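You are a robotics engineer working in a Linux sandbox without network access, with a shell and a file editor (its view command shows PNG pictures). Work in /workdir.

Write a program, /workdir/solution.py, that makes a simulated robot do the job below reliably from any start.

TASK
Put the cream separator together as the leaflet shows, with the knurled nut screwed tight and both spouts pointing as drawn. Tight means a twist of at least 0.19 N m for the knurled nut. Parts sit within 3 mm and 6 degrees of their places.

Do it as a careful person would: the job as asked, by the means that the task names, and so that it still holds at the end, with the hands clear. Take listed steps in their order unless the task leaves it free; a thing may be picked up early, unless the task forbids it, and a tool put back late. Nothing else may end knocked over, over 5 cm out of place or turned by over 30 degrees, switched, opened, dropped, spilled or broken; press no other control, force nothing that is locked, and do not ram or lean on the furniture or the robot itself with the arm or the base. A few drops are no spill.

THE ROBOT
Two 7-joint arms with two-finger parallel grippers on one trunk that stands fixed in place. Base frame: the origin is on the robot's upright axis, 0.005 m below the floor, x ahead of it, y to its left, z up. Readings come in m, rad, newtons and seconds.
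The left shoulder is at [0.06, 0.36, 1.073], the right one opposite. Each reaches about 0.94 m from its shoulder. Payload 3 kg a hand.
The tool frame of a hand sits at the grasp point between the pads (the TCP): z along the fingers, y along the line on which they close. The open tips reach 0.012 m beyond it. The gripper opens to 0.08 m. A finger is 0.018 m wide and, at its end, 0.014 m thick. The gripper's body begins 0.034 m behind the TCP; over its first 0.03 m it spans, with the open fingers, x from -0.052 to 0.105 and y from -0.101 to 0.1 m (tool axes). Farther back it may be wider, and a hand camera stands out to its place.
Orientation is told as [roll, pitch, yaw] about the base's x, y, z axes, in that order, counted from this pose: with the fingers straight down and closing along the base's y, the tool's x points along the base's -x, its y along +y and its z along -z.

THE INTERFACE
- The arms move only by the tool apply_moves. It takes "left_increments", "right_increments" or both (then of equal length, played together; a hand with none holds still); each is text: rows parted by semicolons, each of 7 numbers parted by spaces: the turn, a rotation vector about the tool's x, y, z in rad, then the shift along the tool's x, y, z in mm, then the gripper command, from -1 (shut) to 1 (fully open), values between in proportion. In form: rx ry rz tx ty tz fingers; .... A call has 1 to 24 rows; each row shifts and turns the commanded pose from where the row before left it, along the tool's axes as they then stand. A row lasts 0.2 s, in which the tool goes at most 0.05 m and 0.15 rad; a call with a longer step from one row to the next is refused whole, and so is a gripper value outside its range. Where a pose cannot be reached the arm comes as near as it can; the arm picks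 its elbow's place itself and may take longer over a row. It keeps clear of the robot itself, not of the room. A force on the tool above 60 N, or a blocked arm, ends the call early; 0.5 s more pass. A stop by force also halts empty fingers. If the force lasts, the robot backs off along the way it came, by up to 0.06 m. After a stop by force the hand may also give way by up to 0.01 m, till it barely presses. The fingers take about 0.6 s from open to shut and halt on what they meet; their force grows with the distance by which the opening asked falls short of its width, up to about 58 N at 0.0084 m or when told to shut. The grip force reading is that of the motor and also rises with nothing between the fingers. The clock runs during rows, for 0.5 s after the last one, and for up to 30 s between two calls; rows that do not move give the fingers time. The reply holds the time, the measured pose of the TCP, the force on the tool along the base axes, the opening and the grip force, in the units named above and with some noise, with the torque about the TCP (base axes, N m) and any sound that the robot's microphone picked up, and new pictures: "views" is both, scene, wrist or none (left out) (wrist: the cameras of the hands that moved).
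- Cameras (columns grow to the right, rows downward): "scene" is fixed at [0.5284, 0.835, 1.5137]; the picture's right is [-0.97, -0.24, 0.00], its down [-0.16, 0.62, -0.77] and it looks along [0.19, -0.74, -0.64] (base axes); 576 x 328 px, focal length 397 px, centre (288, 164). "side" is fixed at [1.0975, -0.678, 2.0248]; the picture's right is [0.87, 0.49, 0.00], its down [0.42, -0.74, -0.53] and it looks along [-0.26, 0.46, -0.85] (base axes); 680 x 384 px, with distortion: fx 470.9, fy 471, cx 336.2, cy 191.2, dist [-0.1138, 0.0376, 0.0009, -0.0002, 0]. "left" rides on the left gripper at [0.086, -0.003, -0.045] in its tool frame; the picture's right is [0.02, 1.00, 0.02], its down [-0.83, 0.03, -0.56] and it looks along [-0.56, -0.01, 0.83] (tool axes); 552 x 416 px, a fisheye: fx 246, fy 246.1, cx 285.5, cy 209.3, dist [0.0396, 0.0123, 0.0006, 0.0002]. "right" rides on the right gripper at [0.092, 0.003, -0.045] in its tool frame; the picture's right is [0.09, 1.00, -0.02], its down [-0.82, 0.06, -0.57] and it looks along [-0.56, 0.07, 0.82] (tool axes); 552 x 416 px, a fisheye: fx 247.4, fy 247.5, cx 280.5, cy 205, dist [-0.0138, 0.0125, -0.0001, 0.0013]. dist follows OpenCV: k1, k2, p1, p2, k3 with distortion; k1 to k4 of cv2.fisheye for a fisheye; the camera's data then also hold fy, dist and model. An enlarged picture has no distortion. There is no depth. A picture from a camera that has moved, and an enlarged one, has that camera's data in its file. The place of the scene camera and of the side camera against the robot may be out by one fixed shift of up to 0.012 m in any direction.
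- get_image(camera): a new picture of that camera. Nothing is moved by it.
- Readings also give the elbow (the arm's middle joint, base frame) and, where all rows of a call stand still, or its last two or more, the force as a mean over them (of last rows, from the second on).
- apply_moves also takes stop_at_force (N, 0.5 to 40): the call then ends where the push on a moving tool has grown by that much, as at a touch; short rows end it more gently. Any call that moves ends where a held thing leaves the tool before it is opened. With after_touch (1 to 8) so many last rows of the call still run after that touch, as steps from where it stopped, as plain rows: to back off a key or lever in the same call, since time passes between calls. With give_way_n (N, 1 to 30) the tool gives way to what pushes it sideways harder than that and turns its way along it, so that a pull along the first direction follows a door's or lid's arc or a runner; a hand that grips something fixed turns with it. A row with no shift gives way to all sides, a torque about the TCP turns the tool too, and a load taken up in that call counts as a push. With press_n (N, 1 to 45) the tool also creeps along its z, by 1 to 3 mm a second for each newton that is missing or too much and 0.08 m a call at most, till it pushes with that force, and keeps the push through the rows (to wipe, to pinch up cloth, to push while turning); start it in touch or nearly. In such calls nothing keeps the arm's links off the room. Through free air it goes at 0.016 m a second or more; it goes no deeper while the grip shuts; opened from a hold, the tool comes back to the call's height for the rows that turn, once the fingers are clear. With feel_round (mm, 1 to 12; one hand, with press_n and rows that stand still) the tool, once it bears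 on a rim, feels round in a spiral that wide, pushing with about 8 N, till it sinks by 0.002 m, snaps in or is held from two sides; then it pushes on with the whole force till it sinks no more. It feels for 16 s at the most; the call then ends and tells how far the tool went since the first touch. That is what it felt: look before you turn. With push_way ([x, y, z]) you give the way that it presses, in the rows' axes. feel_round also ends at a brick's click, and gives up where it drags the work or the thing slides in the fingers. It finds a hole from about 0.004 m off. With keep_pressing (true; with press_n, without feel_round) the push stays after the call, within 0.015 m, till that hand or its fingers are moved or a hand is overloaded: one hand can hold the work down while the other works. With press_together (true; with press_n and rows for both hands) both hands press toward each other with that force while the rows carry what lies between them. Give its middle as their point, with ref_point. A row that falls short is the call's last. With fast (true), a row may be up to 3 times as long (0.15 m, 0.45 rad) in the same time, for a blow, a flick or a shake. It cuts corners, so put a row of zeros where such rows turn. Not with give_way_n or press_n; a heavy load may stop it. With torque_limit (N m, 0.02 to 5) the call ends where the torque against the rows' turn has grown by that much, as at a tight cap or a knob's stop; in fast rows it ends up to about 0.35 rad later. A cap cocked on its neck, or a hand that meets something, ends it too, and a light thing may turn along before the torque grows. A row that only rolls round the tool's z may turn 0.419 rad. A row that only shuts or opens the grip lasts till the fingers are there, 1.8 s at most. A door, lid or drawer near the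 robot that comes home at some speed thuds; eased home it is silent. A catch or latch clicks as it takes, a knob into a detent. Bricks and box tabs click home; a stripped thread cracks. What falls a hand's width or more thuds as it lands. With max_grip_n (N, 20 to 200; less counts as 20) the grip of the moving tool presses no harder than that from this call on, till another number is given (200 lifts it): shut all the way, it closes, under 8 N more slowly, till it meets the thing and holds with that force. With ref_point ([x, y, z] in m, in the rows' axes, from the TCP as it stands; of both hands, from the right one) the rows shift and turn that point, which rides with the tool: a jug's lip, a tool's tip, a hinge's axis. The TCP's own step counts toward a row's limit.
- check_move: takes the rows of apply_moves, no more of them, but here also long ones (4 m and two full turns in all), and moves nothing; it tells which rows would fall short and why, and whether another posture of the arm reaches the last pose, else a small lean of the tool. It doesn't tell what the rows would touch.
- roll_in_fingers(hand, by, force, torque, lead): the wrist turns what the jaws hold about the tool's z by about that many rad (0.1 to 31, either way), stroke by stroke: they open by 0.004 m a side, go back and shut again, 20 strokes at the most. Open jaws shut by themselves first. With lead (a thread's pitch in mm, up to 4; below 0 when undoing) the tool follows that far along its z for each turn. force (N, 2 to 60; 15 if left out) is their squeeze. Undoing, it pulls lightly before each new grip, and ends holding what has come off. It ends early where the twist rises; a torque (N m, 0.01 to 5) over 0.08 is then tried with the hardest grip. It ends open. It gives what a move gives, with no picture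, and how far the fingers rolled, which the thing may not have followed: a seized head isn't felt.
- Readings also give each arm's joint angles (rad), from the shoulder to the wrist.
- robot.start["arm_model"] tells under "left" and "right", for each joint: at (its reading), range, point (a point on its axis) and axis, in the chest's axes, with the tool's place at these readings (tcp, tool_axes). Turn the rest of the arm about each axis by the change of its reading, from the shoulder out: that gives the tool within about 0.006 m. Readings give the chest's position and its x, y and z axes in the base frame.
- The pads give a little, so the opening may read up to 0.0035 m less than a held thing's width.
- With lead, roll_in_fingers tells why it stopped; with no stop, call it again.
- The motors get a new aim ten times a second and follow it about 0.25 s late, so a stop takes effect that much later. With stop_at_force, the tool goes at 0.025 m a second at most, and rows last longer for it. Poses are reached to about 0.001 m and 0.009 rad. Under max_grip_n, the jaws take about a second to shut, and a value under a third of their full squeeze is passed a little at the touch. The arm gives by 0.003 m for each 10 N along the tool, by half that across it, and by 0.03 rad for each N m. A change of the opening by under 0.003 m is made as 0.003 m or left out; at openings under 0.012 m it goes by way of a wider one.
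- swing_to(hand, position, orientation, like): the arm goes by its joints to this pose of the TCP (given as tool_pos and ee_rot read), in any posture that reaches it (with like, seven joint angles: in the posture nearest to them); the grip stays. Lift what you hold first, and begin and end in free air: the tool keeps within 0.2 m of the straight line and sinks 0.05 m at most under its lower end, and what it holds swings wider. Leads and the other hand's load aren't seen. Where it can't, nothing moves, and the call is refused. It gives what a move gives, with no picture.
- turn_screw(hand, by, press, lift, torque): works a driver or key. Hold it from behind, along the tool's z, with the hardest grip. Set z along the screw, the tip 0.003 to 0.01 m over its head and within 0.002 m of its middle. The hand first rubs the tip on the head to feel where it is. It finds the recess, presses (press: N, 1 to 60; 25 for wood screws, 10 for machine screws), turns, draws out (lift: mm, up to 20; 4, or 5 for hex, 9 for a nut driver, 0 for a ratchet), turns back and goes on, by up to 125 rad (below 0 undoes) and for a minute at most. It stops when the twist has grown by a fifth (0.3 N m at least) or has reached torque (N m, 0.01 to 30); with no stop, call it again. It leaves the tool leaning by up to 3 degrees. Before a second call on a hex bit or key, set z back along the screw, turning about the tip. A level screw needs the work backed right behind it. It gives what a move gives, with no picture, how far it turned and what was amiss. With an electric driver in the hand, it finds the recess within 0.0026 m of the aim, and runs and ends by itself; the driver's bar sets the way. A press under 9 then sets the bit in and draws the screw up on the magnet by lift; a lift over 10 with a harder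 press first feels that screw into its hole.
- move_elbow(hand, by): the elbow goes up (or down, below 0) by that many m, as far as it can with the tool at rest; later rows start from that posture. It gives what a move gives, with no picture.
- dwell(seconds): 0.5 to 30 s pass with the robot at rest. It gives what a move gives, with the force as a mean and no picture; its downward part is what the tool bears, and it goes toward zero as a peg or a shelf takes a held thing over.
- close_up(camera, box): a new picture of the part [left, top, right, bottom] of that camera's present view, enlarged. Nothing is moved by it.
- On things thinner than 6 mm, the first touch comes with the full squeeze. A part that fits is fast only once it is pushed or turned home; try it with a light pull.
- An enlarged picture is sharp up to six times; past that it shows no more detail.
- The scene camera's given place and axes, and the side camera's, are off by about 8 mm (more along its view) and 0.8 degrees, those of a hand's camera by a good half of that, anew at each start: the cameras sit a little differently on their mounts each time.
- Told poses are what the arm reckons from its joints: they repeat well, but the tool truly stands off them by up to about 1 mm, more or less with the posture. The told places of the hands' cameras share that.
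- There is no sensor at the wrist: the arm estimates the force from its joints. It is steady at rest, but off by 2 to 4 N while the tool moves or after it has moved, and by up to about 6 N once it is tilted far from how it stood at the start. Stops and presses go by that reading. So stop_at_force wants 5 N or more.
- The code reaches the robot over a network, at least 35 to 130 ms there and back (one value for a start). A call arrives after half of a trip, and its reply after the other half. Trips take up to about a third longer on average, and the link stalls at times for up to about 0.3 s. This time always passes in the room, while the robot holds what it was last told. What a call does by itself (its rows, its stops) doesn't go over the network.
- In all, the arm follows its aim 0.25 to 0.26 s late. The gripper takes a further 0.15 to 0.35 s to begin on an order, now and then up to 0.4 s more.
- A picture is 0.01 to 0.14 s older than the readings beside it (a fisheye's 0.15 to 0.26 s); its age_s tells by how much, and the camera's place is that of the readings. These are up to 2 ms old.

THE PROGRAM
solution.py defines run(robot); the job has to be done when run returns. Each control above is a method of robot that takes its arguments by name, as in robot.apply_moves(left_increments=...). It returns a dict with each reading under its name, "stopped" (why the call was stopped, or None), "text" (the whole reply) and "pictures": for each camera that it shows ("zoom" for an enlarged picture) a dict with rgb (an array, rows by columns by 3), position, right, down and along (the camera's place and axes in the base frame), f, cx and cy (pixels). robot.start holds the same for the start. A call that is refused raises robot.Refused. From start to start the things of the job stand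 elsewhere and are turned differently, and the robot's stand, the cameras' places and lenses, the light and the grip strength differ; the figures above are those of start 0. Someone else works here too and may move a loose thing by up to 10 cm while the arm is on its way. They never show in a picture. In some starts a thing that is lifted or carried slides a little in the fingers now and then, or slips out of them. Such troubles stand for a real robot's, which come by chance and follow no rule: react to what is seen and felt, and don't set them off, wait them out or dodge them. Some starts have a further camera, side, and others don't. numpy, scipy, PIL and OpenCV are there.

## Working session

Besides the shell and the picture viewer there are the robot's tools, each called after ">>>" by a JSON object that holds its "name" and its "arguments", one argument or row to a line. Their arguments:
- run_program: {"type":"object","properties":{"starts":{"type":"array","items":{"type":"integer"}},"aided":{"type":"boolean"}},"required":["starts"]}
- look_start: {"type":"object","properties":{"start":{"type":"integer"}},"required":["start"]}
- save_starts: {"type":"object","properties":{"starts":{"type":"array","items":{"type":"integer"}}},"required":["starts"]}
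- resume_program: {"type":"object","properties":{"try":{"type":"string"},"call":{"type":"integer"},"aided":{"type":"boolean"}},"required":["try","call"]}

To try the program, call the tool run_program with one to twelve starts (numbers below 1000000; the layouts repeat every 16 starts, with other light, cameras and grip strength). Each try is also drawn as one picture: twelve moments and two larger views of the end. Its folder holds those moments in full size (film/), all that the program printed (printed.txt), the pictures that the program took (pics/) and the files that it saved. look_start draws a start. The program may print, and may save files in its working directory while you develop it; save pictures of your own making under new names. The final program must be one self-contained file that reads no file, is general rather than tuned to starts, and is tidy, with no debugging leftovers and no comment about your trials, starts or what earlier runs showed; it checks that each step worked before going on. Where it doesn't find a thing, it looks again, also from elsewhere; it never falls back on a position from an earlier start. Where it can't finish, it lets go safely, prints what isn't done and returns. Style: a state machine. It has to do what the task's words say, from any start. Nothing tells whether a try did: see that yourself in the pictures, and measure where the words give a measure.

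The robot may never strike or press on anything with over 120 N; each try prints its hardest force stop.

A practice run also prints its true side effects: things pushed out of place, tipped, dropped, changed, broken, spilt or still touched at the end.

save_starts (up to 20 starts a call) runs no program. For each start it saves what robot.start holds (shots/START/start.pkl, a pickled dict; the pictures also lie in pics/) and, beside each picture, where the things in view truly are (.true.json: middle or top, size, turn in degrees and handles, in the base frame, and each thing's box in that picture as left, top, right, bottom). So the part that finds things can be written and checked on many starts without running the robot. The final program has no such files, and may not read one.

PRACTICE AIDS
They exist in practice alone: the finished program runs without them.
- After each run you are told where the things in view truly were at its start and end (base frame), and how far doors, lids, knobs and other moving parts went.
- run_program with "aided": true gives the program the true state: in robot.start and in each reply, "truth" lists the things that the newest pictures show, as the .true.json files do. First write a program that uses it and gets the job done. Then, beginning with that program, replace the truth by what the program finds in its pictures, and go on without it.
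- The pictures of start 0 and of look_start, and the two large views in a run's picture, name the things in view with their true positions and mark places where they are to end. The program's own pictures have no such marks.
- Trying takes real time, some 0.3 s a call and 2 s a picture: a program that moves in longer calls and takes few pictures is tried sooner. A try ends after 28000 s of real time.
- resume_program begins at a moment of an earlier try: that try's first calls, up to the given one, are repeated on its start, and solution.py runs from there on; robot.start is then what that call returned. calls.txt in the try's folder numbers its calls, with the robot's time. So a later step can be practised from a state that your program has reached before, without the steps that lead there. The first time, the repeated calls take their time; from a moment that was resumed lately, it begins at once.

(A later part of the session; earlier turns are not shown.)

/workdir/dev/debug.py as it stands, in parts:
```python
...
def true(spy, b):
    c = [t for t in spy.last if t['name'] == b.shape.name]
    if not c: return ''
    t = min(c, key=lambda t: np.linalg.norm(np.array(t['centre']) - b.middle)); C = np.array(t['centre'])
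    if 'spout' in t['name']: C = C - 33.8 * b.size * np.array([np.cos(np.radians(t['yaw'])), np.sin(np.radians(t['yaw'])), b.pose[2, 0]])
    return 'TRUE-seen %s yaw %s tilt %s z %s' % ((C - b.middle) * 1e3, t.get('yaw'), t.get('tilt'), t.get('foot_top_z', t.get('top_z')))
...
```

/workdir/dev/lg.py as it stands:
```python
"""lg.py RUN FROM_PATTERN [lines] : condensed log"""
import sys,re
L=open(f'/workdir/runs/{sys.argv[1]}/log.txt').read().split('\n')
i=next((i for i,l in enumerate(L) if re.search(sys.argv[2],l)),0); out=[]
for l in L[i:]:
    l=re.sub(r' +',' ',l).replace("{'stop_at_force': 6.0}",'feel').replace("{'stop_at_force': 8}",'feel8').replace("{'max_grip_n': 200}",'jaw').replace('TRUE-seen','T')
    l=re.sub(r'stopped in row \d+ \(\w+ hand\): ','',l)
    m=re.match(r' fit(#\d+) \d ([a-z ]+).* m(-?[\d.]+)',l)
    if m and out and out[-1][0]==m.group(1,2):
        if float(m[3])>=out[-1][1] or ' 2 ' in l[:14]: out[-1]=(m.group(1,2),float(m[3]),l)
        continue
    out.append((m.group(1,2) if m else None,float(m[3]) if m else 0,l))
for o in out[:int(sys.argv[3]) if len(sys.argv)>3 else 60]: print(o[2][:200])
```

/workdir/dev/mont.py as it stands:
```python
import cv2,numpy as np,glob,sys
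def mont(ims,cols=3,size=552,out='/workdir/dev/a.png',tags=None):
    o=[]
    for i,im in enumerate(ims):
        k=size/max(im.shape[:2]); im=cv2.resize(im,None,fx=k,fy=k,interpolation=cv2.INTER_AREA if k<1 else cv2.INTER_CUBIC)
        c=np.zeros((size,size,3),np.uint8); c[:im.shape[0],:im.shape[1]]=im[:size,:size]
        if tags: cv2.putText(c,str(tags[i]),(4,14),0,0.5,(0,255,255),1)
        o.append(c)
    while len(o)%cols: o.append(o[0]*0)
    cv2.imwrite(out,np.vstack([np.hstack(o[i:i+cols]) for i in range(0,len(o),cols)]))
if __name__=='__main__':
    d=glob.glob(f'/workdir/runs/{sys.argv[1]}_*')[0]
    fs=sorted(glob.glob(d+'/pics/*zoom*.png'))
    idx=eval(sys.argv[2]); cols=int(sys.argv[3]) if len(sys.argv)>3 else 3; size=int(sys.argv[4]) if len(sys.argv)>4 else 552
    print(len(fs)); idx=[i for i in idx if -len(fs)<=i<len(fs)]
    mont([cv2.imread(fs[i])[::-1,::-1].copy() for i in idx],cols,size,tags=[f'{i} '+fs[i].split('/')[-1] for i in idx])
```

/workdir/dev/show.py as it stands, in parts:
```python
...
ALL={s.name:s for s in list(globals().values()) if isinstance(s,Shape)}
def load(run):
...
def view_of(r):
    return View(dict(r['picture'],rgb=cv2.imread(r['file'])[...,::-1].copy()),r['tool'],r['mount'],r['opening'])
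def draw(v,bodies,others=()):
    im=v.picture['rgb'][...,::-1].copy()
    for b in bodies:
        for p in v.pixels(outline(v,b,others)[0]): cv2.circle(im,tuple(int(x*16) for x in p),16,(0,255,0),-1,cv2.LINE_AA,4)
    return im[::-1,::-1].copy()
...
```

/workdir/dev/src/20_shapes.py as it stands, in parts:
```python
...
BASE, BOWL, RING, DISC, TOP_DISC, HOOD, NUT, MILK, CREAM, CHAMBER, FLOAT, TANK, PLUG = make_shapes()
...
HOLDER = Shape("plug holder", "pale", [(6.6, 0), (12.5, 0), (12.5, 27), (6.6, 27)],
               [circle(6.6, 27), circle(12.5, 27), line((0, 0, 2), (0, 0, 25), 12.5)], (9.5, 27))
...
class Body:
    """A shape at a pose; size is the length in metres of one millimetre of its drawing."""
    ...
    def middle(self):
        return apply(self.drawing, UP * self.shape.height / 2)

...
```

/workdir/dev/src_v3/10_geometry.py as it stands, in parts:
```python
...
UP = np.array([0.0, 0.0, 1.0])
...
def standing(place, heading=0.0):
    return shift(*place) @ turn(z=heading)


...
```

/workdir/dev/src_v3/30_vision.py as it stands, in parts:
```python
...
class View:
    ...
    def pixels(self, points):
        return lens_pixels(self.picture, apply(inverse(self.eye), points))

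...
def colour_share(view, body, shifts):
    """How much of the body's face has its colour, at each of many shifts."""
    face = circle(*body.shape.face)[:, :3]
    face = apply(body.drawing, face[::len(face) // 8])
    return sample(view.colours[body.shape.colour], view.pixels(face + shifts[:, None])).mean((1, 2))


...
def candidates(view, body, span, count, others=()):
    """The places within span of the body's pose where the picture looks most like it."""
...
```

View /workdir/dev/a.png

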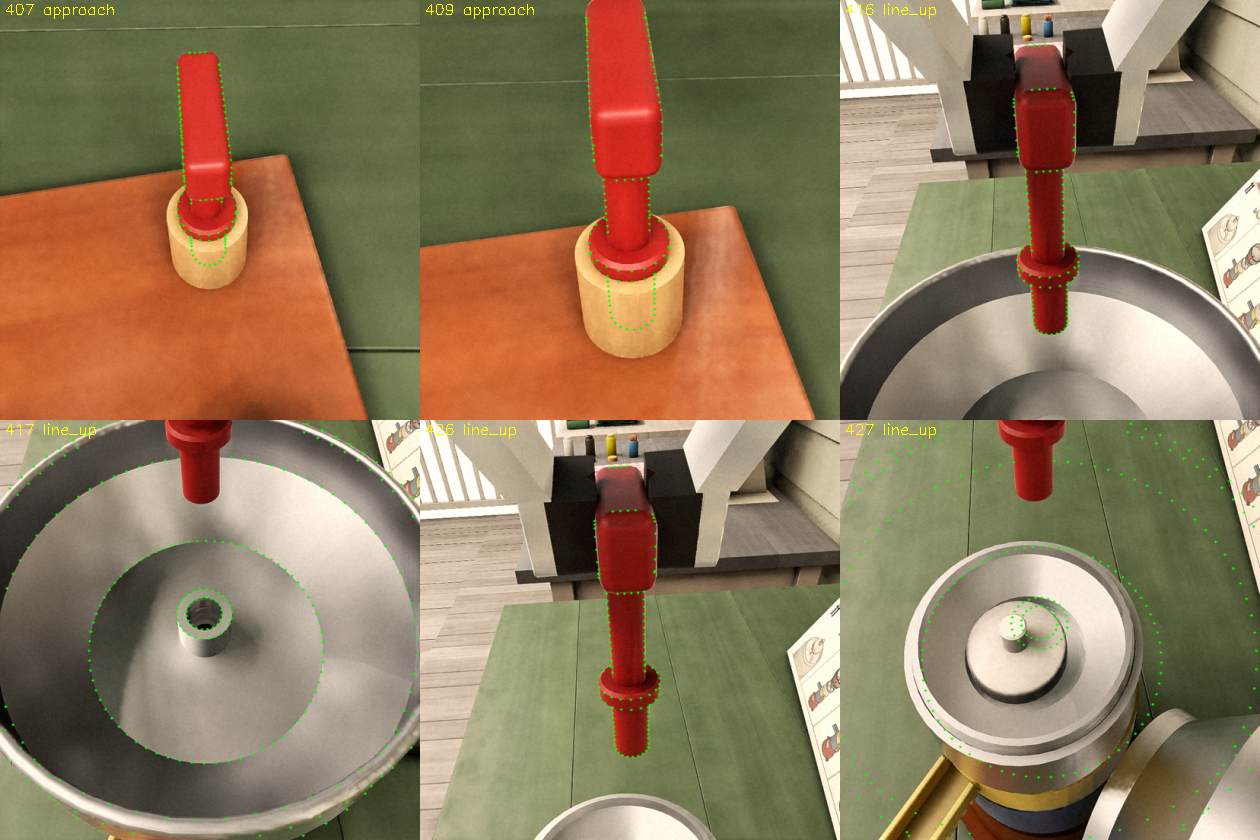

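```bash
cd /workdir; ls shots | tr '\n' ' '; cat > dev/board.py <<'E'
import json,glob,pickle,sys,numpy as np,os
for s in sorted(map(int,os.listdir('/workdir/shots'))):
    if len(sys.argv)>1 and s not in eval(sys.argv[1]): continue
    T={}
    for f in glob.glob(f'/workdir/shots/{s}/pics/*.true.json'):
        for t in json.load(open(f))['things']:
            T[(t['name'],tuple(t.get('centre',t.get('top',[]))))]=t
    b=[t for k,t in T.items() if k[0]=='drying board'][0]; sc=b['size'][0]/.3; a=np.radians(b['yaw']); R=np.array([[np.cos(a),np.sin(a)],[-np.sin(a),np.cos(a)]])
    out=[]
    for k in sorted(T):
        t=T[k]
        if k[0] in('cone disc','top disc','rubber ring','tap plug','knurled nut'):
            p=R@(np.array(t['centre'][:2])-b['centre'][:2])/sc*1e3
            out.append('%s(%d,%d%s)'%(k[0].split()[0][:3],*np.round(p),',%d'%((t['yaw']-b['yaw']+90)%180-90) if 'plug' in k[0] else ''))
    print(s,'s%.2f'%sc,b['centre'][:2],b['yaw'],' '.join(out))
E
python3 dev/board.py
```

```text
0 1 10 11 12 13 14 15 2 3 4 5 6 7 8 9 0 s1.00 [0.639, -0.323] -96.0 con(113,-37) con(38,-36) con(-38,-36) con(-112,-36) knu(51,44) rub(-37,35) tap(129,23,-34) top(-112,36)
1 s1.05 [0.666, -0.243] -80.0 con(-113,-36) con(-37,-36) con(37,-36) con(113,-35) knu(47,16) rub(-40,35) tap(112,36,61) top(-113,35)
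2 s1.07 [0.677, -0.179] -72.0 con(-113,-36) con(-38,-36) con(37,-37) con(112,-36) knu(43,27) rub(-39,36) tap(91,38,-56) top(-113,37)
3 s0.95 [0.616, -0.282] -98.0 con(113,-36) con(38,-36) con(-37,-36) con(-112,-37) knu(19,56) rub(-40,37) tap(95,48,50) top(-113,35)
4 s0.95 [0.624, -0.27] -91.0 con(112,-37) con(37,-36) con(-38,-36) con(-113,-36) knu(32,25) rub(-37,36) tap(93,38,70) top(-112,37)
5 s0.92 [0.519, -0.465] -96.0 con(113,-36) con(38,-36) con(-38,-37) con(-113,-37) knu(50,28) rub(-38,31) tap(99,64,63) top(-114,35)
6 s0.92 [0.67, -0.225] -78.0 con(-114,-36) con(-39,-36) con(37,-37) con(112,-37) knu(42,42) rub(-38,37) tap(113,35,84) top(-113,37)
7 s0.98 [0.593, -0.331] -114.0 con(112,-36) con(37,-36) con(-38,-36) con(-113,-36) knu(40,49) rub(-41,35) tap(101,20,53) top(-113,36)
8 s1.08 [0.633, -0.302] -90.0 con(113,-36) con(38,-36) con(-37,-36) con(-112,-36) knu(22,15) rub(-37,36) tap(87,39,-56) top(-112,36)
9 s0.98 [0.658, -0.157] -85.0 con(-112,-36) con(-38,-35) con(37,-36) con(112,-35) knu(21,43) rub(-41,34) tap(131,32,54) top(-113,36)
10 s1.06 [0.668, -0.422] -84.0 con(-112,-35) con(-38,-36) con(38,-36) con(112,-37) knu(45,18) rub(-40,35) tap(132,26,41) top(-112,36)
11 s1.06 [0.667, -0.231] -78.0 con(-112,-36) con(-38,-36) con(38,-36) con(112,-36) knu(51,32) rub(-37,36) tap(131,23,11) top(-112,36)
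12 s0.95 [0.576, -0.37] -97.0 con(112,-36) con(37,-36) con(-38,-35) con(-113,-36) knu(33,40) rub(-43,37) tap(91,36,-28) top(-113,36)
13 s1.01 [0.601, -0.335] -102.0 con(112,-36) con(37,-37) con(-37,-36) con(-112,-36) knu(24,16) rub(-37,35) tap(102,18,62) top(-112,36)
14 s1.00 [0.581, -0.412] -99.0 con(113,-36) con(38,-35) con(-38,-36) con(-112,-36) knu(29,44) rub(-36,35) tap(112,36,-62) top(-113,37)
15 s1.03 [0.652, -0.245] -83.0 con(-113,-36) con(-38,-36) con(38,-36) con(113,-35) knu(26,30) rub(-37,36) tap(94,55,88) top(-113,35)
```

>>> {"name": "save_starts", "arguments": {
  "starts": [18,19,23,24]
}}

```text
start 18: the simulator could not run this start; take another
start 19: the simulator could not run this start; take another
start 23: the simulator could not run this start; take another
start 24: the simulator could not run this start; take another
```

```bash
cd /workdir; python3 dev/board.py "[18,19,23,24]"; cd dev; python3 lg.py 034_start18 "survey" 22;  python3 lg.py 034_start18 "choose rubber" 14
```

```text
@45 t73 r69 survey bowl bottom left
 cone disc [ 676.4 -305.3 767. ] h0.0 t0.0 m0.87 T [ 0.6 0.3 -0.6] yaw 77.0 tilt 0 z [0.766, 0.784]
 knurled nut [ 718.3 -213.8 757.3] h0.0 t0.0 m0.86 T [ 0.7 -0.2 -0.7] yaw -35.0 tilt 0 z [0.757, 0.77]
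 cone disc [ 627.6 -152.1 766.9] h0.0 t0.0 m0.83 T [ 0.4 0.1 -0.5] yaw -73.0 tilt 0 z [0.766, 0.784]
 float chamber [798.9 225.4 746.8] h0.0 t0.0 m0.82 T [ 0.1 -0.4 -0.4] yaw -120.0 tilt 0 z [0.746, 0.795]
 cone disc [ 652.1 -228.6 766.8] h0.0 t0.0 m0.82 T [-0.1 -0.4 -0.4] yaw 9.0 tilt 0 z [0.766, 0.784]
 top disc [676.6 -52. 767. ] h0.0 t0.0 m0.81 T [ 0.4 0. -0.6] yaw 56.0 tilt 0 z [0.766, 0.798]
 float [662.4 213.6 746.7] h0.0 t0.0 m0.80 T [ 0.6 -1.6 -0.7] yaw -92.0 tilt 0 z [0.746, 0.778]
 cream spout [ 919.6 -261. 746.8] h131.7 t0.0 m0.80 T [ 0.7 0.1 -1. ] yaw 132.0 tilt 0 z [0.746, 0.785]
 bowl hood [575.1 141.8 747.1] h0.0 t0.0 m0.80 T [-0.1 -0.8 -0.9] yaw -101.0 tilt 0 z [0.746, 0.8]
 cone disc [603.2 -75.3 766.9] h0.0 t0.0 m0.80 T [-0.2 -0.7 -0.5] yaw -106.0 tilt 0 z [0.766, 0.784]
 milk spout [722.2 550.8 746.7] h-84.0 t0.0 m0.79 T [-0. -0.8 -0.6] yaw -84.0 tilt 0 z [0.746, 0.802]
 plug holder [ 749.4 -282.3 757.4] h0.0 t0.0 m0.77 
 rubber ring [ 700.5 -126.4 767. ] h0.0 t0.0 m0.75 T [ 0.5 -0.6 -0.9] yaw None tilt None z 0.769
 bowl bottom [832. -0.3 746.8] h0.0 t0.0 m0.70 T [-0. -0.7 -0.4] yaw -68.0 tilt 0 z [0.746, 0.825]
 milk tank [573.4 399.1 746.6] h0.0 t0.0 m0.67 T [-0.4 -0.1 -0.4] yaw -77.0 tilt 0 z [0.746, 0.83]
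 tap plug [ 746.1 -259.1 757.4] h52.8 t0.0 m0.65 T [-0.1 0.1 -0.3] yaw 52.0 tilt 0 z [0.757, 0.845]
@62 t117 r120 choose bowl bottom right
 grip right yaw 7 lean 0.45 reach 0.018 room 0.012
@62 t117 r120 approach bowl bottom right
 fit#65 1 bowl bottom [831.5 -1.1 746.4] h0.0 t0.0 m0.83 T [ 0.5 0.1 -0. ] yaw -68.0 tilt 0 z [0.746, 0.825]
 fit#67 1 bowl bottom [827.3 -3.5 746.5] h0.0 t0.0 m0.03 T [33.7 45.5 -0.1] yaw -69.0 tilt 0 z [0.746, 0.825]
@95 t181 r169 choose rubber ring left
 grip left yaw 23 lean 0.00 reach 0.057 room 0.015
@95 t181 r169 approach rubber ring left
 fit#97 1 top disc [677. -52.4 767. ] h0.0 t0.0 m0.84 T [-0. 0.4 -0.5] yaw 56.0 tilt 0 z [0.766, 0.798]
 fit#99 2 top disc [677.1 -52.2 766.9] h0.0 t0.0 m0.78 T [-0.1 0.2 -0.4] yaw 56.0 tilt 0 z [0.766, 0.798]
@99 t189 r175 take rubber ring left
 #102 feel8 [677.2 -51.9 798.5] F [-0.9, 0.0, -1.0] Tz 0.02 o 0.0459 0.1 
 #103 {'max_grip_n': 40} [677.1 -52.1 797.4] F [-1.2, 0.7, -0.3] Tz 0.04 o 0.0287 37.1 
 #104 {'stop_at_force': 25} [676.9 -51.7 827.7] F [-0.8, -0.7, -1.6] Tz -0.1 o 0.0287 37.8 
@104 t197 r180 carry rubber ring left
@104 t197 r180 set_down rubber ring left
 #106 feel [579.3 240.4 776.9] F [0.7, -0.7, 0.9] Tz 0.02 o 0.0284 37.0 touch
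 #107 jaw [579.3 240.4 776.9] F [0.7, -0.7, 0.9] Tz 0.01 o 0.0455 0.1 
 #108 {'stop_at_force': 25} [579.6 239.6 826.7] F [0.2, 0.0, -0.8] Tz -0.01 o 0.0455 0.1 
```

```bash
cd /workdir/dev; python3 lg.py 034_start18 "^@108" 32; python3 lg.py 034_start19 "choose rubber" 14;  python3 lg.py 034_start19 "survey" 18 | grep -E "plug|ring|top d"; python3 lg.py 034_start23 "survey" 18 | grep -E "plug|ring|top d";  python3 lg.py 034_start24 "survey" 18 | grep -E "plug|ring|top d"; python3 show.py 034_start18 "range(108,116)" 2 600
```

```text
@108 t207 r189 choose rubber ring left
 grip left yaw -162 lean 0.00 reach 0.015 room 0.005
@108 t207 r189 approach rubber ring left
 fit#111 1 rubber ring [ 701.3 -126.4 766.9] h0.0 t0.0 m0.74 T [-0.3 -0.6 -0.8] yaw None tilt None z 0.769
 fit#113 2 rubber ring [ 701.3 -126.4 766.9] h0.0 t0.0 m0.65 T [-0.3 -0.6 -0.8] yaw None tilt None z 0.769
@113 t218 r197 take rubber ring left
 #118 {} [ 695.7 -100.4 798.2] F [-3.2, 1.6, 5.3] Tz 0.09 o 0.0168 1.4 the force on the tool passed its limit at 66 N (the readings are from after the stop); the commanded pose is now the measured one
 #119 feel8 [ 695.6 -100. 798.4] F [-0.7, 0.7, 1.2] Tz -0.05 o 0.0168 0.3 touch
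 #120 feel8 [ 695.6 -100.4 798.4] F [-0.8, -0.9, 0.3] Tz -0.04 o 0.0168 0.0 touch
PRINT take: the hand met something on its way to the rubber ring
@120 t227 r227 recover rubber ring left
 #122 {'stop_at_force': 25} [695.4 -99.9 899. ] F [0.1, 1.6, -1.0] Tz -0.16 o 0.0168 0.1 
@122 t233 r232 look_for rubber ring left
 rubber ring [ 707.8 -154.3 766.9] h0.0 t0.0 m0.75 T [ 0.2 0.3 -0.9] yaw None tilt None z 0.769
@126 t245 r240 choose rubber ring right
 grip right yaw 18 lean 0.00 reach 0.115 room 0.015
@126 t245 r240 approach rubber ring right
 fit#128 1 rubber ring [ 707.3 -154.5 766.5] h0.0 t0.0 m0.72 T [ 0.7 0.5 -0.4] yaw None tilt None z 0.769
 fit#130 2 rubber ring [ 707.1 -154.5 767. ] h0.0 t0.0 m0.56 T [ 0.9 0.5 -0.9] yaw None tilt None z 0.769
@130 t250 r245 take rubber ring right
 #135 {} [ 703.7 -128.4 797.9] F [1.3, -1.0, 5.0] Tz -0.25 o 0.0165 0.0 the force on the tool passed its limit at 65 N (the readings are from after the stop); the commanded pose is now the measured on
 #136 feel8 [ 703.7 -128.3 797.9] F [0.3, -0.5, 2.0] Tz -0.24 o 0.0165 0.0 touch
 #137 feel8 [ 703.5 -128.1 798.1] F [-1.0, -0.5, 1.8] Tz -0.18 o 0.0165 0.1 touch
PRINT take: the hand met something on its way to the rubber ring
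@137 t259 r274 recover rubber ring right
 #139 {'stop_at_force': 25} [ 704.3 -125. 898.1] F [-0.5, -0.1, 1.2] Tz -0.16 o 0.0165 0.1 
@139 t264 r279 survey rubber ring right
 knurled nut [ 725.8 -253.8 757.3] h0.0 t0.0 m0.89 T [-6.8 39.8 -0.7] yaw -35.0 tilt 0 z [0.757, 0.77]
 cone disc [ 664.1 -279.6 767. ] h0.0 t0.0 m0.87 T [ 12.9 -25.4 -0.6] yaw 77.0 tilt 0 z [0.766, 0.784]
 cone disc [ 641.8 -202.6 766.9] h0.0 t0.0 m0.84 T [ 10.2 -26.4 -0.5] yaw 9.0 tilt 0 z [0.766, 0.784]
 cone disc [ 686. -357.2 767. ] h0.0 t0.0 m0.84 T [-9. 52.2 -0.5] yaw 77.0 tilt 0 z [0.766, 0.784]
 bowl hood [575. 141.8 747.1] h0.0 t0.0 m0.83 T [-0. -0.8 -0.9] yaw -101.0 tilt 0 z [0.746, 0.8]
@83 t156 r147 choose rubber ring right
 grip right yaw 82 lean 0.00 reach 0.197 room 0.050
@83 t156 r147 approach rubber ring right
 fit#85 1 tap plug [ 669.3 -347.9 756.7] h76.7 t0.0 m0.21 T [-20.3 -30.1 0.2] yaw -48.0 tilt 0 z [0.757, 0.835]
PRINT approach: the tap plug is no longer where it was
@85 t161 r151 recover rubber ring right
 #87 {'stop_at_force': 25} [ 663.4 -369. 998.8] F [0.4, -0.6, -1.1] Tz -0.12 o 0.0801 0.1 
@87 t166 r153 survey rubber ring right
 knurled nut [ 666.3 -307.6 757.6] h0.0 t0.0 m0.86 T [-0.3 0.6 -0.3] yaw -131.0 tilt 0 z [0.757, 0.769]
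 cone disc [ 596.4 -171.4 766.2] h0.0 t0.0 m0.85 T [-0.4 0.4 -0.9] yaw 55.0 tilt 0 z [0.766, 0.781]
 cone disc [ 567.9 -384.1 766.2] h0.0 t0.0 m0.83 T [-0.9 0.1 -0.8] yaw 41.0 tilt 0 z [0.766, 0.781]
 cone disc [ 586.8 -242.3 766.2] h0.0 t0.0 m0.82 T [ 0.2 0.3 -0.9] yaw -154.0 tilt 0 z [0.766, 0.781]
 top disc [ 664.7 -180.8 766.1] h0.0 t0.0 m0.82 T [-0.7 0.8 0. ] yaw -150.0 tilt 0 z [0.766, 0.793]
 bowl hood [675.2 63.6 748.3] h0.0 t0.0 m0.82 T [ 1.8 -0.6 -1.1] yaw -52.0 tilt 0 z [0.748, 0.795]
 top disc [ 664.7 -180.5 766.2] h0.0 t0.0 m0.83 T [-0.7 0.5 -0. ] yaw -150.0 tilt 0 z [0.766, 0.793]
 rubber ring [ 656.2 -249.8 766.2] h0.0 t0.0 m0.75 T [-0.2 -0.2 0.1] yaw None tilt None z 0.769
 tap plug [ 663.9 -369. 757.6] h82.3 t0.0 m0.62 T [-14.9 -9. -0.7] yaw -48.0 tilt 0 z [0.757, 0.835]
 top disc [ 670.3 -243. 755. ] h0.0 t0.0 m0.79 T [ 0.7 -1. 0.8] yaw -66.0 tilt 0 z [0.756, 0.784]
 rubber ring [ 640.8 -307.6 754.9] h0.0 t0.0 m0.73 T [ 0.2 -1.4 0.3] yaw None tilt None z 0.759
 tap plug [ 650.7 -362.1 746.1] h61.7 t0.0 m0.56 T [-80.7 -67.9 0.6] yaw -61.0 tilt 0 z [0.747, 0.827]
 plug holder [729.2 605.6 746.1] h0.0 t0.0 m0.40 
 top disc [ 671.5 -181. 760.6] h0.0 t0.0 m0.80 T [ 0.5 -0. -0.2] yaw -101.0 tilt 0 z [0.76, 0.791]
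 rubber ring [ 671.8 -262. 760.3] h0.0 t0.0 m0.70 T [ 0.2 -0. -0.2] yaw None tilt None z 0.763
 tap plug [ 674.6 -396.9 750.6] h34.0 t0.0 m0.64 T [ 0.4 -0.1 0.2] yaw 34.0 tilt 0 z [0.75, 0.839]
 plug holder [ 671.5 -424.2 750.8] h0.0 t0.0 m0.59 
```

View /workdir/dev/a.png

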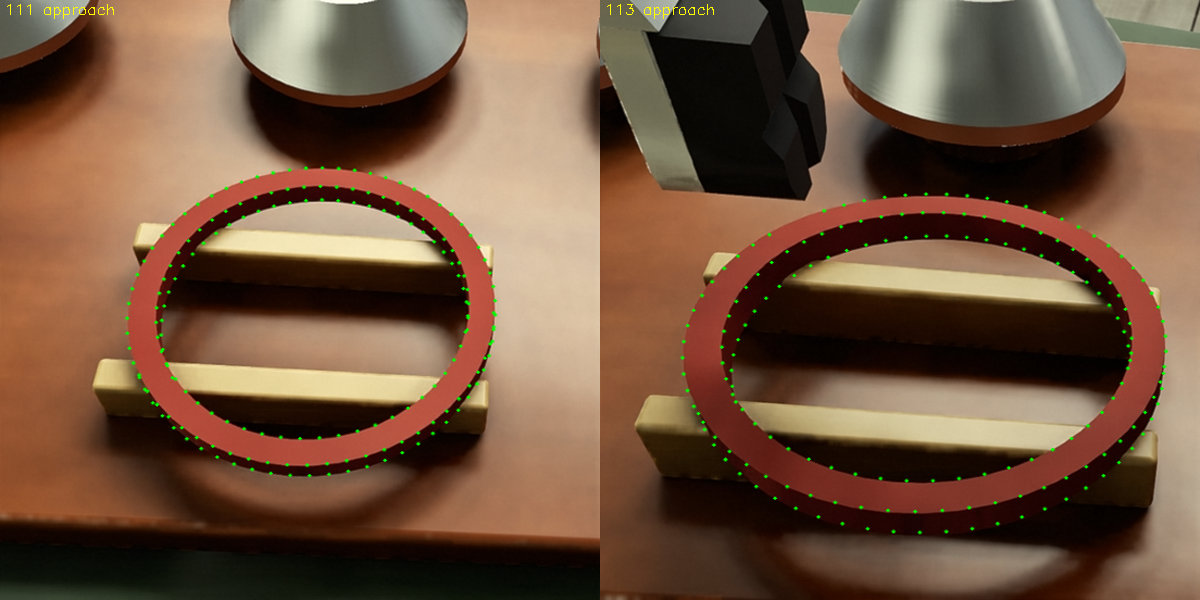

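```bash
cd /workdir/dev; cat > t9.py <<'E'
"""replay plug/holder candidates on saved survey views"""
import sys,glob,os,time
from show import *
from mont import mont
runs=[os.path.basename(d) for p in sys.argv[1].split(',') for d in sorted(glob.glob('/workdir/runs/%s*'%p))]
ims=[];tags=[]
for run in runs:
    try: V=[r for r in load(run+'/') if r['state']=='survey' and 'file' in r][:8]
    except Exception as e: continue
    if not V: continue
    T=[t for r in V for t in r['truth'] if t['name']=='tap plug']
    if not T: continue
    C=np.array(T[0]['centre']); found=[]
    for r in V:
        if r['side']=='left': continue
        v=view_of(r); eye=v.eye; p=r['picture']; h,w=v.picture['rgb'].shape[:2]
        ray=eye[:3,:3]@[(w/2-p['cx'])/p['f'],(h/2-p['cy'])/p['f'],1]; spot=eye[:3,3]+ray*(r['table']+.03-eye[2,3])/ray[2]; spot[2]=r['table']
        built=[Body(ALL[n],q,r['size']) for n,q in r['built']]
        for sh in (PLUG,HOLDER):
            for b in candidates(v,Body(sh,standing(spot+UP*10*r['size']),r['size']),0.22,2,built): found.append((b,v))
    found.sort(key=lambda x:-x[0].match)
    print(run,' | '.join('%s d%.0f m%.2f c%.2f'%(b.shape.name[:3],np.linalg.norm(b.middle[:2]-C[:2])*1e3,b.match,colour_share(v,b,np.zeros((1,3)))[0]) for b,v in found[:7]))
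    for sh in (PLUG,HOLDER):
        for b,v in [x for x in found if x[0].shape is sh][:1]:
            im=draw(v,[b])[::-1,::-1]; c=v.pixels(b.middle).astype(int); im=cv2.copyMakeBorder(im,100,100,100,100,0)[c[1]:c[1]+200,c[0]:c[0]+200]; ims.append(im[::-1,::-1].copy()); tags.append(run[4:])
mont(ims[:12],6,260,tags=tags)
E
python3 t9.py 034
```

```text
034_start16 plu d250 m0.65 c1.00 | plu d177 m0.61 c1.00 | plu d107 m0.60 c1.00 | tap d1 m0.58 c1.00 | tap d19 m0.56 c1.00 | tap d86 m0.55 c1.00 | plu d20 m0.55 c0.54
034_start18 plu d24 m0.77 c1.00 | tap d0 m0.65 c1.00 | tap d0 m0.62 c1.00 | tap d0 m0.61 c1.00 | plu d98 m0.57 c0.44 | plu d85 m0.54 c0.53 | tap d306 m0.54 c1.00
034_start19 plu d80 m0.65 c0.57 | plu d149 m0.65 c0.64 | plu d99 m0.64 c0.56 | plu d211 m0.62 c0.61 | tap d17 m0.62 c1.00 | tap d1 m0.55 c1.00 | tap d112 m0.48 c1.00
034_start22 plu d218 m0.66 c1.00 | plu d97 m0.60 c1.00 | plu d66 m0.60 c1.00 | plu d71 m0.59 c0.65 | tap d1 m0.52 c1.00 | tap d1 m0.52 c1.00 | plu d95 m0.51 c1.00
034_start23 plu d54 m0.61 c0.73 | plu d149 m0.57 c0.64 | plu d148 m0.57 c0.71 | tap d299 m0.55 c1.00 | tap d110 m0.55 c0.69 | tap d1 m0.55 c1.00 | plu d84 m0.52 c0.66
034_start24 tap d0 m0.64 c1.00 | plu d27 m0.59 c1.00 | tap d0 m0.59 c1.00 | plu d157 m0.58 c0.54 | plu d98 m0.57 c0.50 | plu d232 m0.57 c0.53 | plu d68 m0.56 c0.50
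```

View /workdir/dev/a.png

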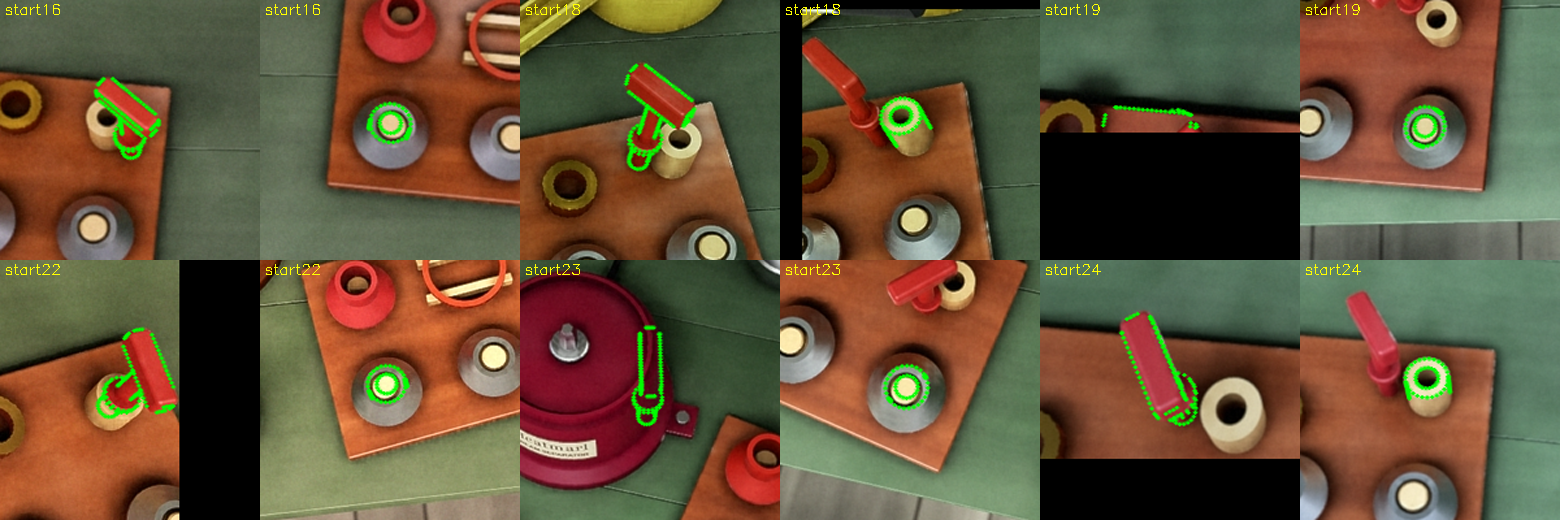

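```bash
cd /workdir/dev; n=$(grep -n "has left the fingers" ../runs/034_start16/log.txt | head -1 | cut -d: -f1); sed -n "$((n-6)),$((n+14))p" ../runs/034_start16/log.txt | cut -c1-200; ls ../runs/034_start16/ ../runs/034_start16/film | tr '\n' ' '
```

```text
../runs/034_start16/: calls.txt film film.png log.txt pics printed.txt snaps.pkl solution.py views.pkl  ../runs/034_start16/film: 00_0s.png 01_27s.png 02_66s.png 03_89s.png 04_119s.png 05_155s.png 06_214s.png 07_271s.png 08_340s.png 09_426s.png 10_591s.png 11_662s.png sed: invalid option -- '6'
Usage: sed [OPTION]... {script-only-if-no-other-script} [input-file]...

  -n, --quiet, --silent
                 suppress automatic printing of pattern space
      --debug
                 annotate program execution
  -e script, --expression=script
                 add the script to the commands to be executed
  -f script-file, --file=script-file
                 add the contents of script-file to the commands to be executed
  --follow-symlinks
                 follow symlinks when processing in place
  -i[SUFFIX], --in-place[=SUFFIX]
                 edit files in place (makes backup if SUFFIX supplied)
  -l N, --line-length=N
                 specify the desired line-wrap length for the 'l' command
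  --posix
                 disable all GNU extensions.
  -E, -r, --regexp-extended
                 use extended regular expressions in the script
                 (for portability use POSIX -E).
  -s, --separate
                 consider files as separate rather than as a single,
                 continuous long stream.
      --sandbox
                 operate in sandbox mode (disable e/r/w commands).
  -u, --unbuffered
                 load minimal amounts of data from the input files and flush
                 the output buffers more often
  -z, --null-data
                 separate lines by NUL characters
      --help     display this help and exit
      --version  output version information and exit

If no -e, --expression, -f, or --file option is given, then the first
non-option argument is taken as the sed script to interpret.  All
remaining arguments are names of input files; if no input files are
specified, then the standard input is read.

GNU sed home page: <https://www.gnu.org/software/sed/>.
General help using GNU software: <https://www.gnu.org/gethelp/>.
```

```bash
cd /workdir/dev; n=$(grep -n "PRINT" ../runs/034_start16/log.txt | head -1 | cut -d: -f1); grep PRINT ../runs/034_start16/log.txt | head -5;  sed -n "$((n-9)),$((n+8))p" ../runs/034_start16/log.txt | cut -c1-200
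```

```text
PRINT carry: the right arm was stopped on its way
PRINT choose: the cone disc can't be reached
PRINT choose: the cone disc can't be reached
PRINT look_for: the cone disc wasn't found
PRINT choose: the cone disc can't be reached
    fit#159 1 cone disc [ 599.3 -356.9  763.6] h0.0 t0.0 m0.80 TRUE-seen [-0.3 -0.1  0.4] yaw -140.0 tilt 0 z [0.764, 0.78]
    fit#159 2 cone disc [ 599.2 -356.7  763.8] h0.0 t0.0 m0.72 TRUE-seen [-0.2 -0.3  0.3] yaw -140.0 tilt 0 z [0.764, 0.78]
    fit#159 2 cone disc [ 599.2 -356.7  763.8] h0.0 t0.0 m0.72 TRUE-seen [-0.2 -0.3  0.2] yaw -140.0 tilt 0 z [0.764, 0.78]
@159 t283 r268 take cone disc right
      #165  {'stop_at_force': 8} [ 598.8 -356.4  772.9] F [-2.0, -0.1, 1.9] Tz 0.01 o 0.0637 0.1 
      #166  {'max_grip_n': 40} [ 598.9 -356.5  772.7] F [-1.8, -0.1, 1.8] Tz 0.03 o 0.0458 36.4 
      #167  {'stop_at_force': 25} [ 598.7 -356.6  803.1] F [-0.3, -1.0, -0.4] Tz -0.25 o 0.0458 35.4 
@167 t295 r275 carry cone disc right
      #168  {} [ 641.4 -238.8  866. ] F [0.1, -1.1, 1.4] Tz 0.0 o 0.0 27.3 stopped in row 8 (right hand): the held thing left the tool; the commanded pose is now the measured one
PRINT carry: the right arm was stopped on its way
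@168 t297 r276 recover cone disc right
      #170  {'stop_at_force': 25} [ 641.9 -238.3  966.3] F [-1.4, 0.8, 2.6] Tz -0.24 o 0.0643 0.0 
@170 t303 r279 look_for cone disc right
     cone disc [1009.9  -42.4  754.9] h0.0 t0.0 m0.48 TRUE-seen [-284.9   39.4   72.1] yaw -150.0 tilt 0 z [0.827, 0.843]
@178 t319 r293 choose cone disc right
    grip right yaw 120 lean 0.00 reach 0.258 room 0.012
@178 t319 r293 approach cone disc right
    fit#180 1 cone disc [ 591.  -430.6  764. ] h0.0 t0.0 m0.83 TRUE-seen [ 0.  -0.4  0.1] yaw -45.0 tilt 0 z [0.764, 0.78]
```

```bash
cd /workdir/dev; grep -n -A2 "look_for cone" ../runs/034_start16/log.txt | cut -c1-200 | head -12; python3 - <<'E'
import pickle
V=pickle.load(open('/workdir/runs/034_start16/views.pkl','rb'))
for r in V:
    if 168<r['n']<230 and r['state']=='look_for': print(r['n'],[(t['centre'],t['tilt']) for t in r['truth'] if t['name']=='cone disc' and t['centre'][2]<.8])
E
python3 show.py 034_start16 "[172]" 1 700 raw
```

```text
144:@170 t303 r279 look_for cone disc right
145-     cone disc [1009.9  -42.4  754.9] h0.0 t0.0 m0.48 TRUE-seen [-284.9   39.4   72.1] yaw -150.0 tilt 0 z [0.827, 0.843]
146-@178 t319 r293 choose cone disc right
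--
181:@205 t367 r334 look_for cone disc right
182-     cone disc [1001.9  -48.   764. ] h0.0 t0.0 m0.48 TRUE-seen [-276.9   45.    63. ] yaw -150.0 tilt 0 z [0.827, 0.843]
183-@207 t370 r337 choose cone disc right
--
187:@208 t372 r339 look_for cone disc right
188-PRINT look_for: the cone disc wasn't found
189-     cone disc [1001.9  -48.   764. ] h0.0 t0.0 m0.48 TRUE-seen [-276.9   45.    63. ] yaw -150.0 tilt 0 z [0.827, 0.843]
--
172 [([0.61, -0.276, 0.774], 32), ([0.591, -0.431, 0.772], 0)]
174 [([0.61, -0.276, 0.774], 32), ([0.591, -0.431, 0.772], 0)]
176 [([0.61, -0.276, 0.774], 32), ([0.591, -0.431, 0.772], 0)]
178 [([0.61, -0.276, 0.774], 32), ([0.591, -0.431, 0.772], 0)]
207 [([0.61, -0.276, 0.774], 32)]
210 [([0.61, -0.276, 0.774], 32)]
212 [([0.61, -0.276, 0.774], 32)]
215 [([0.61, -0.276, 0.774], 32)]
218 [([0.61, -0.276, 0.774], 32)]
220 [([0.61, -0.276, 0.774], 32)]
223 [([0.61, -0.276, 0.774], 32)]
225 [([0.61, -0.276, 0.774], 32)]
228 [([0.61, -0.276, 0.774], 32)]
```

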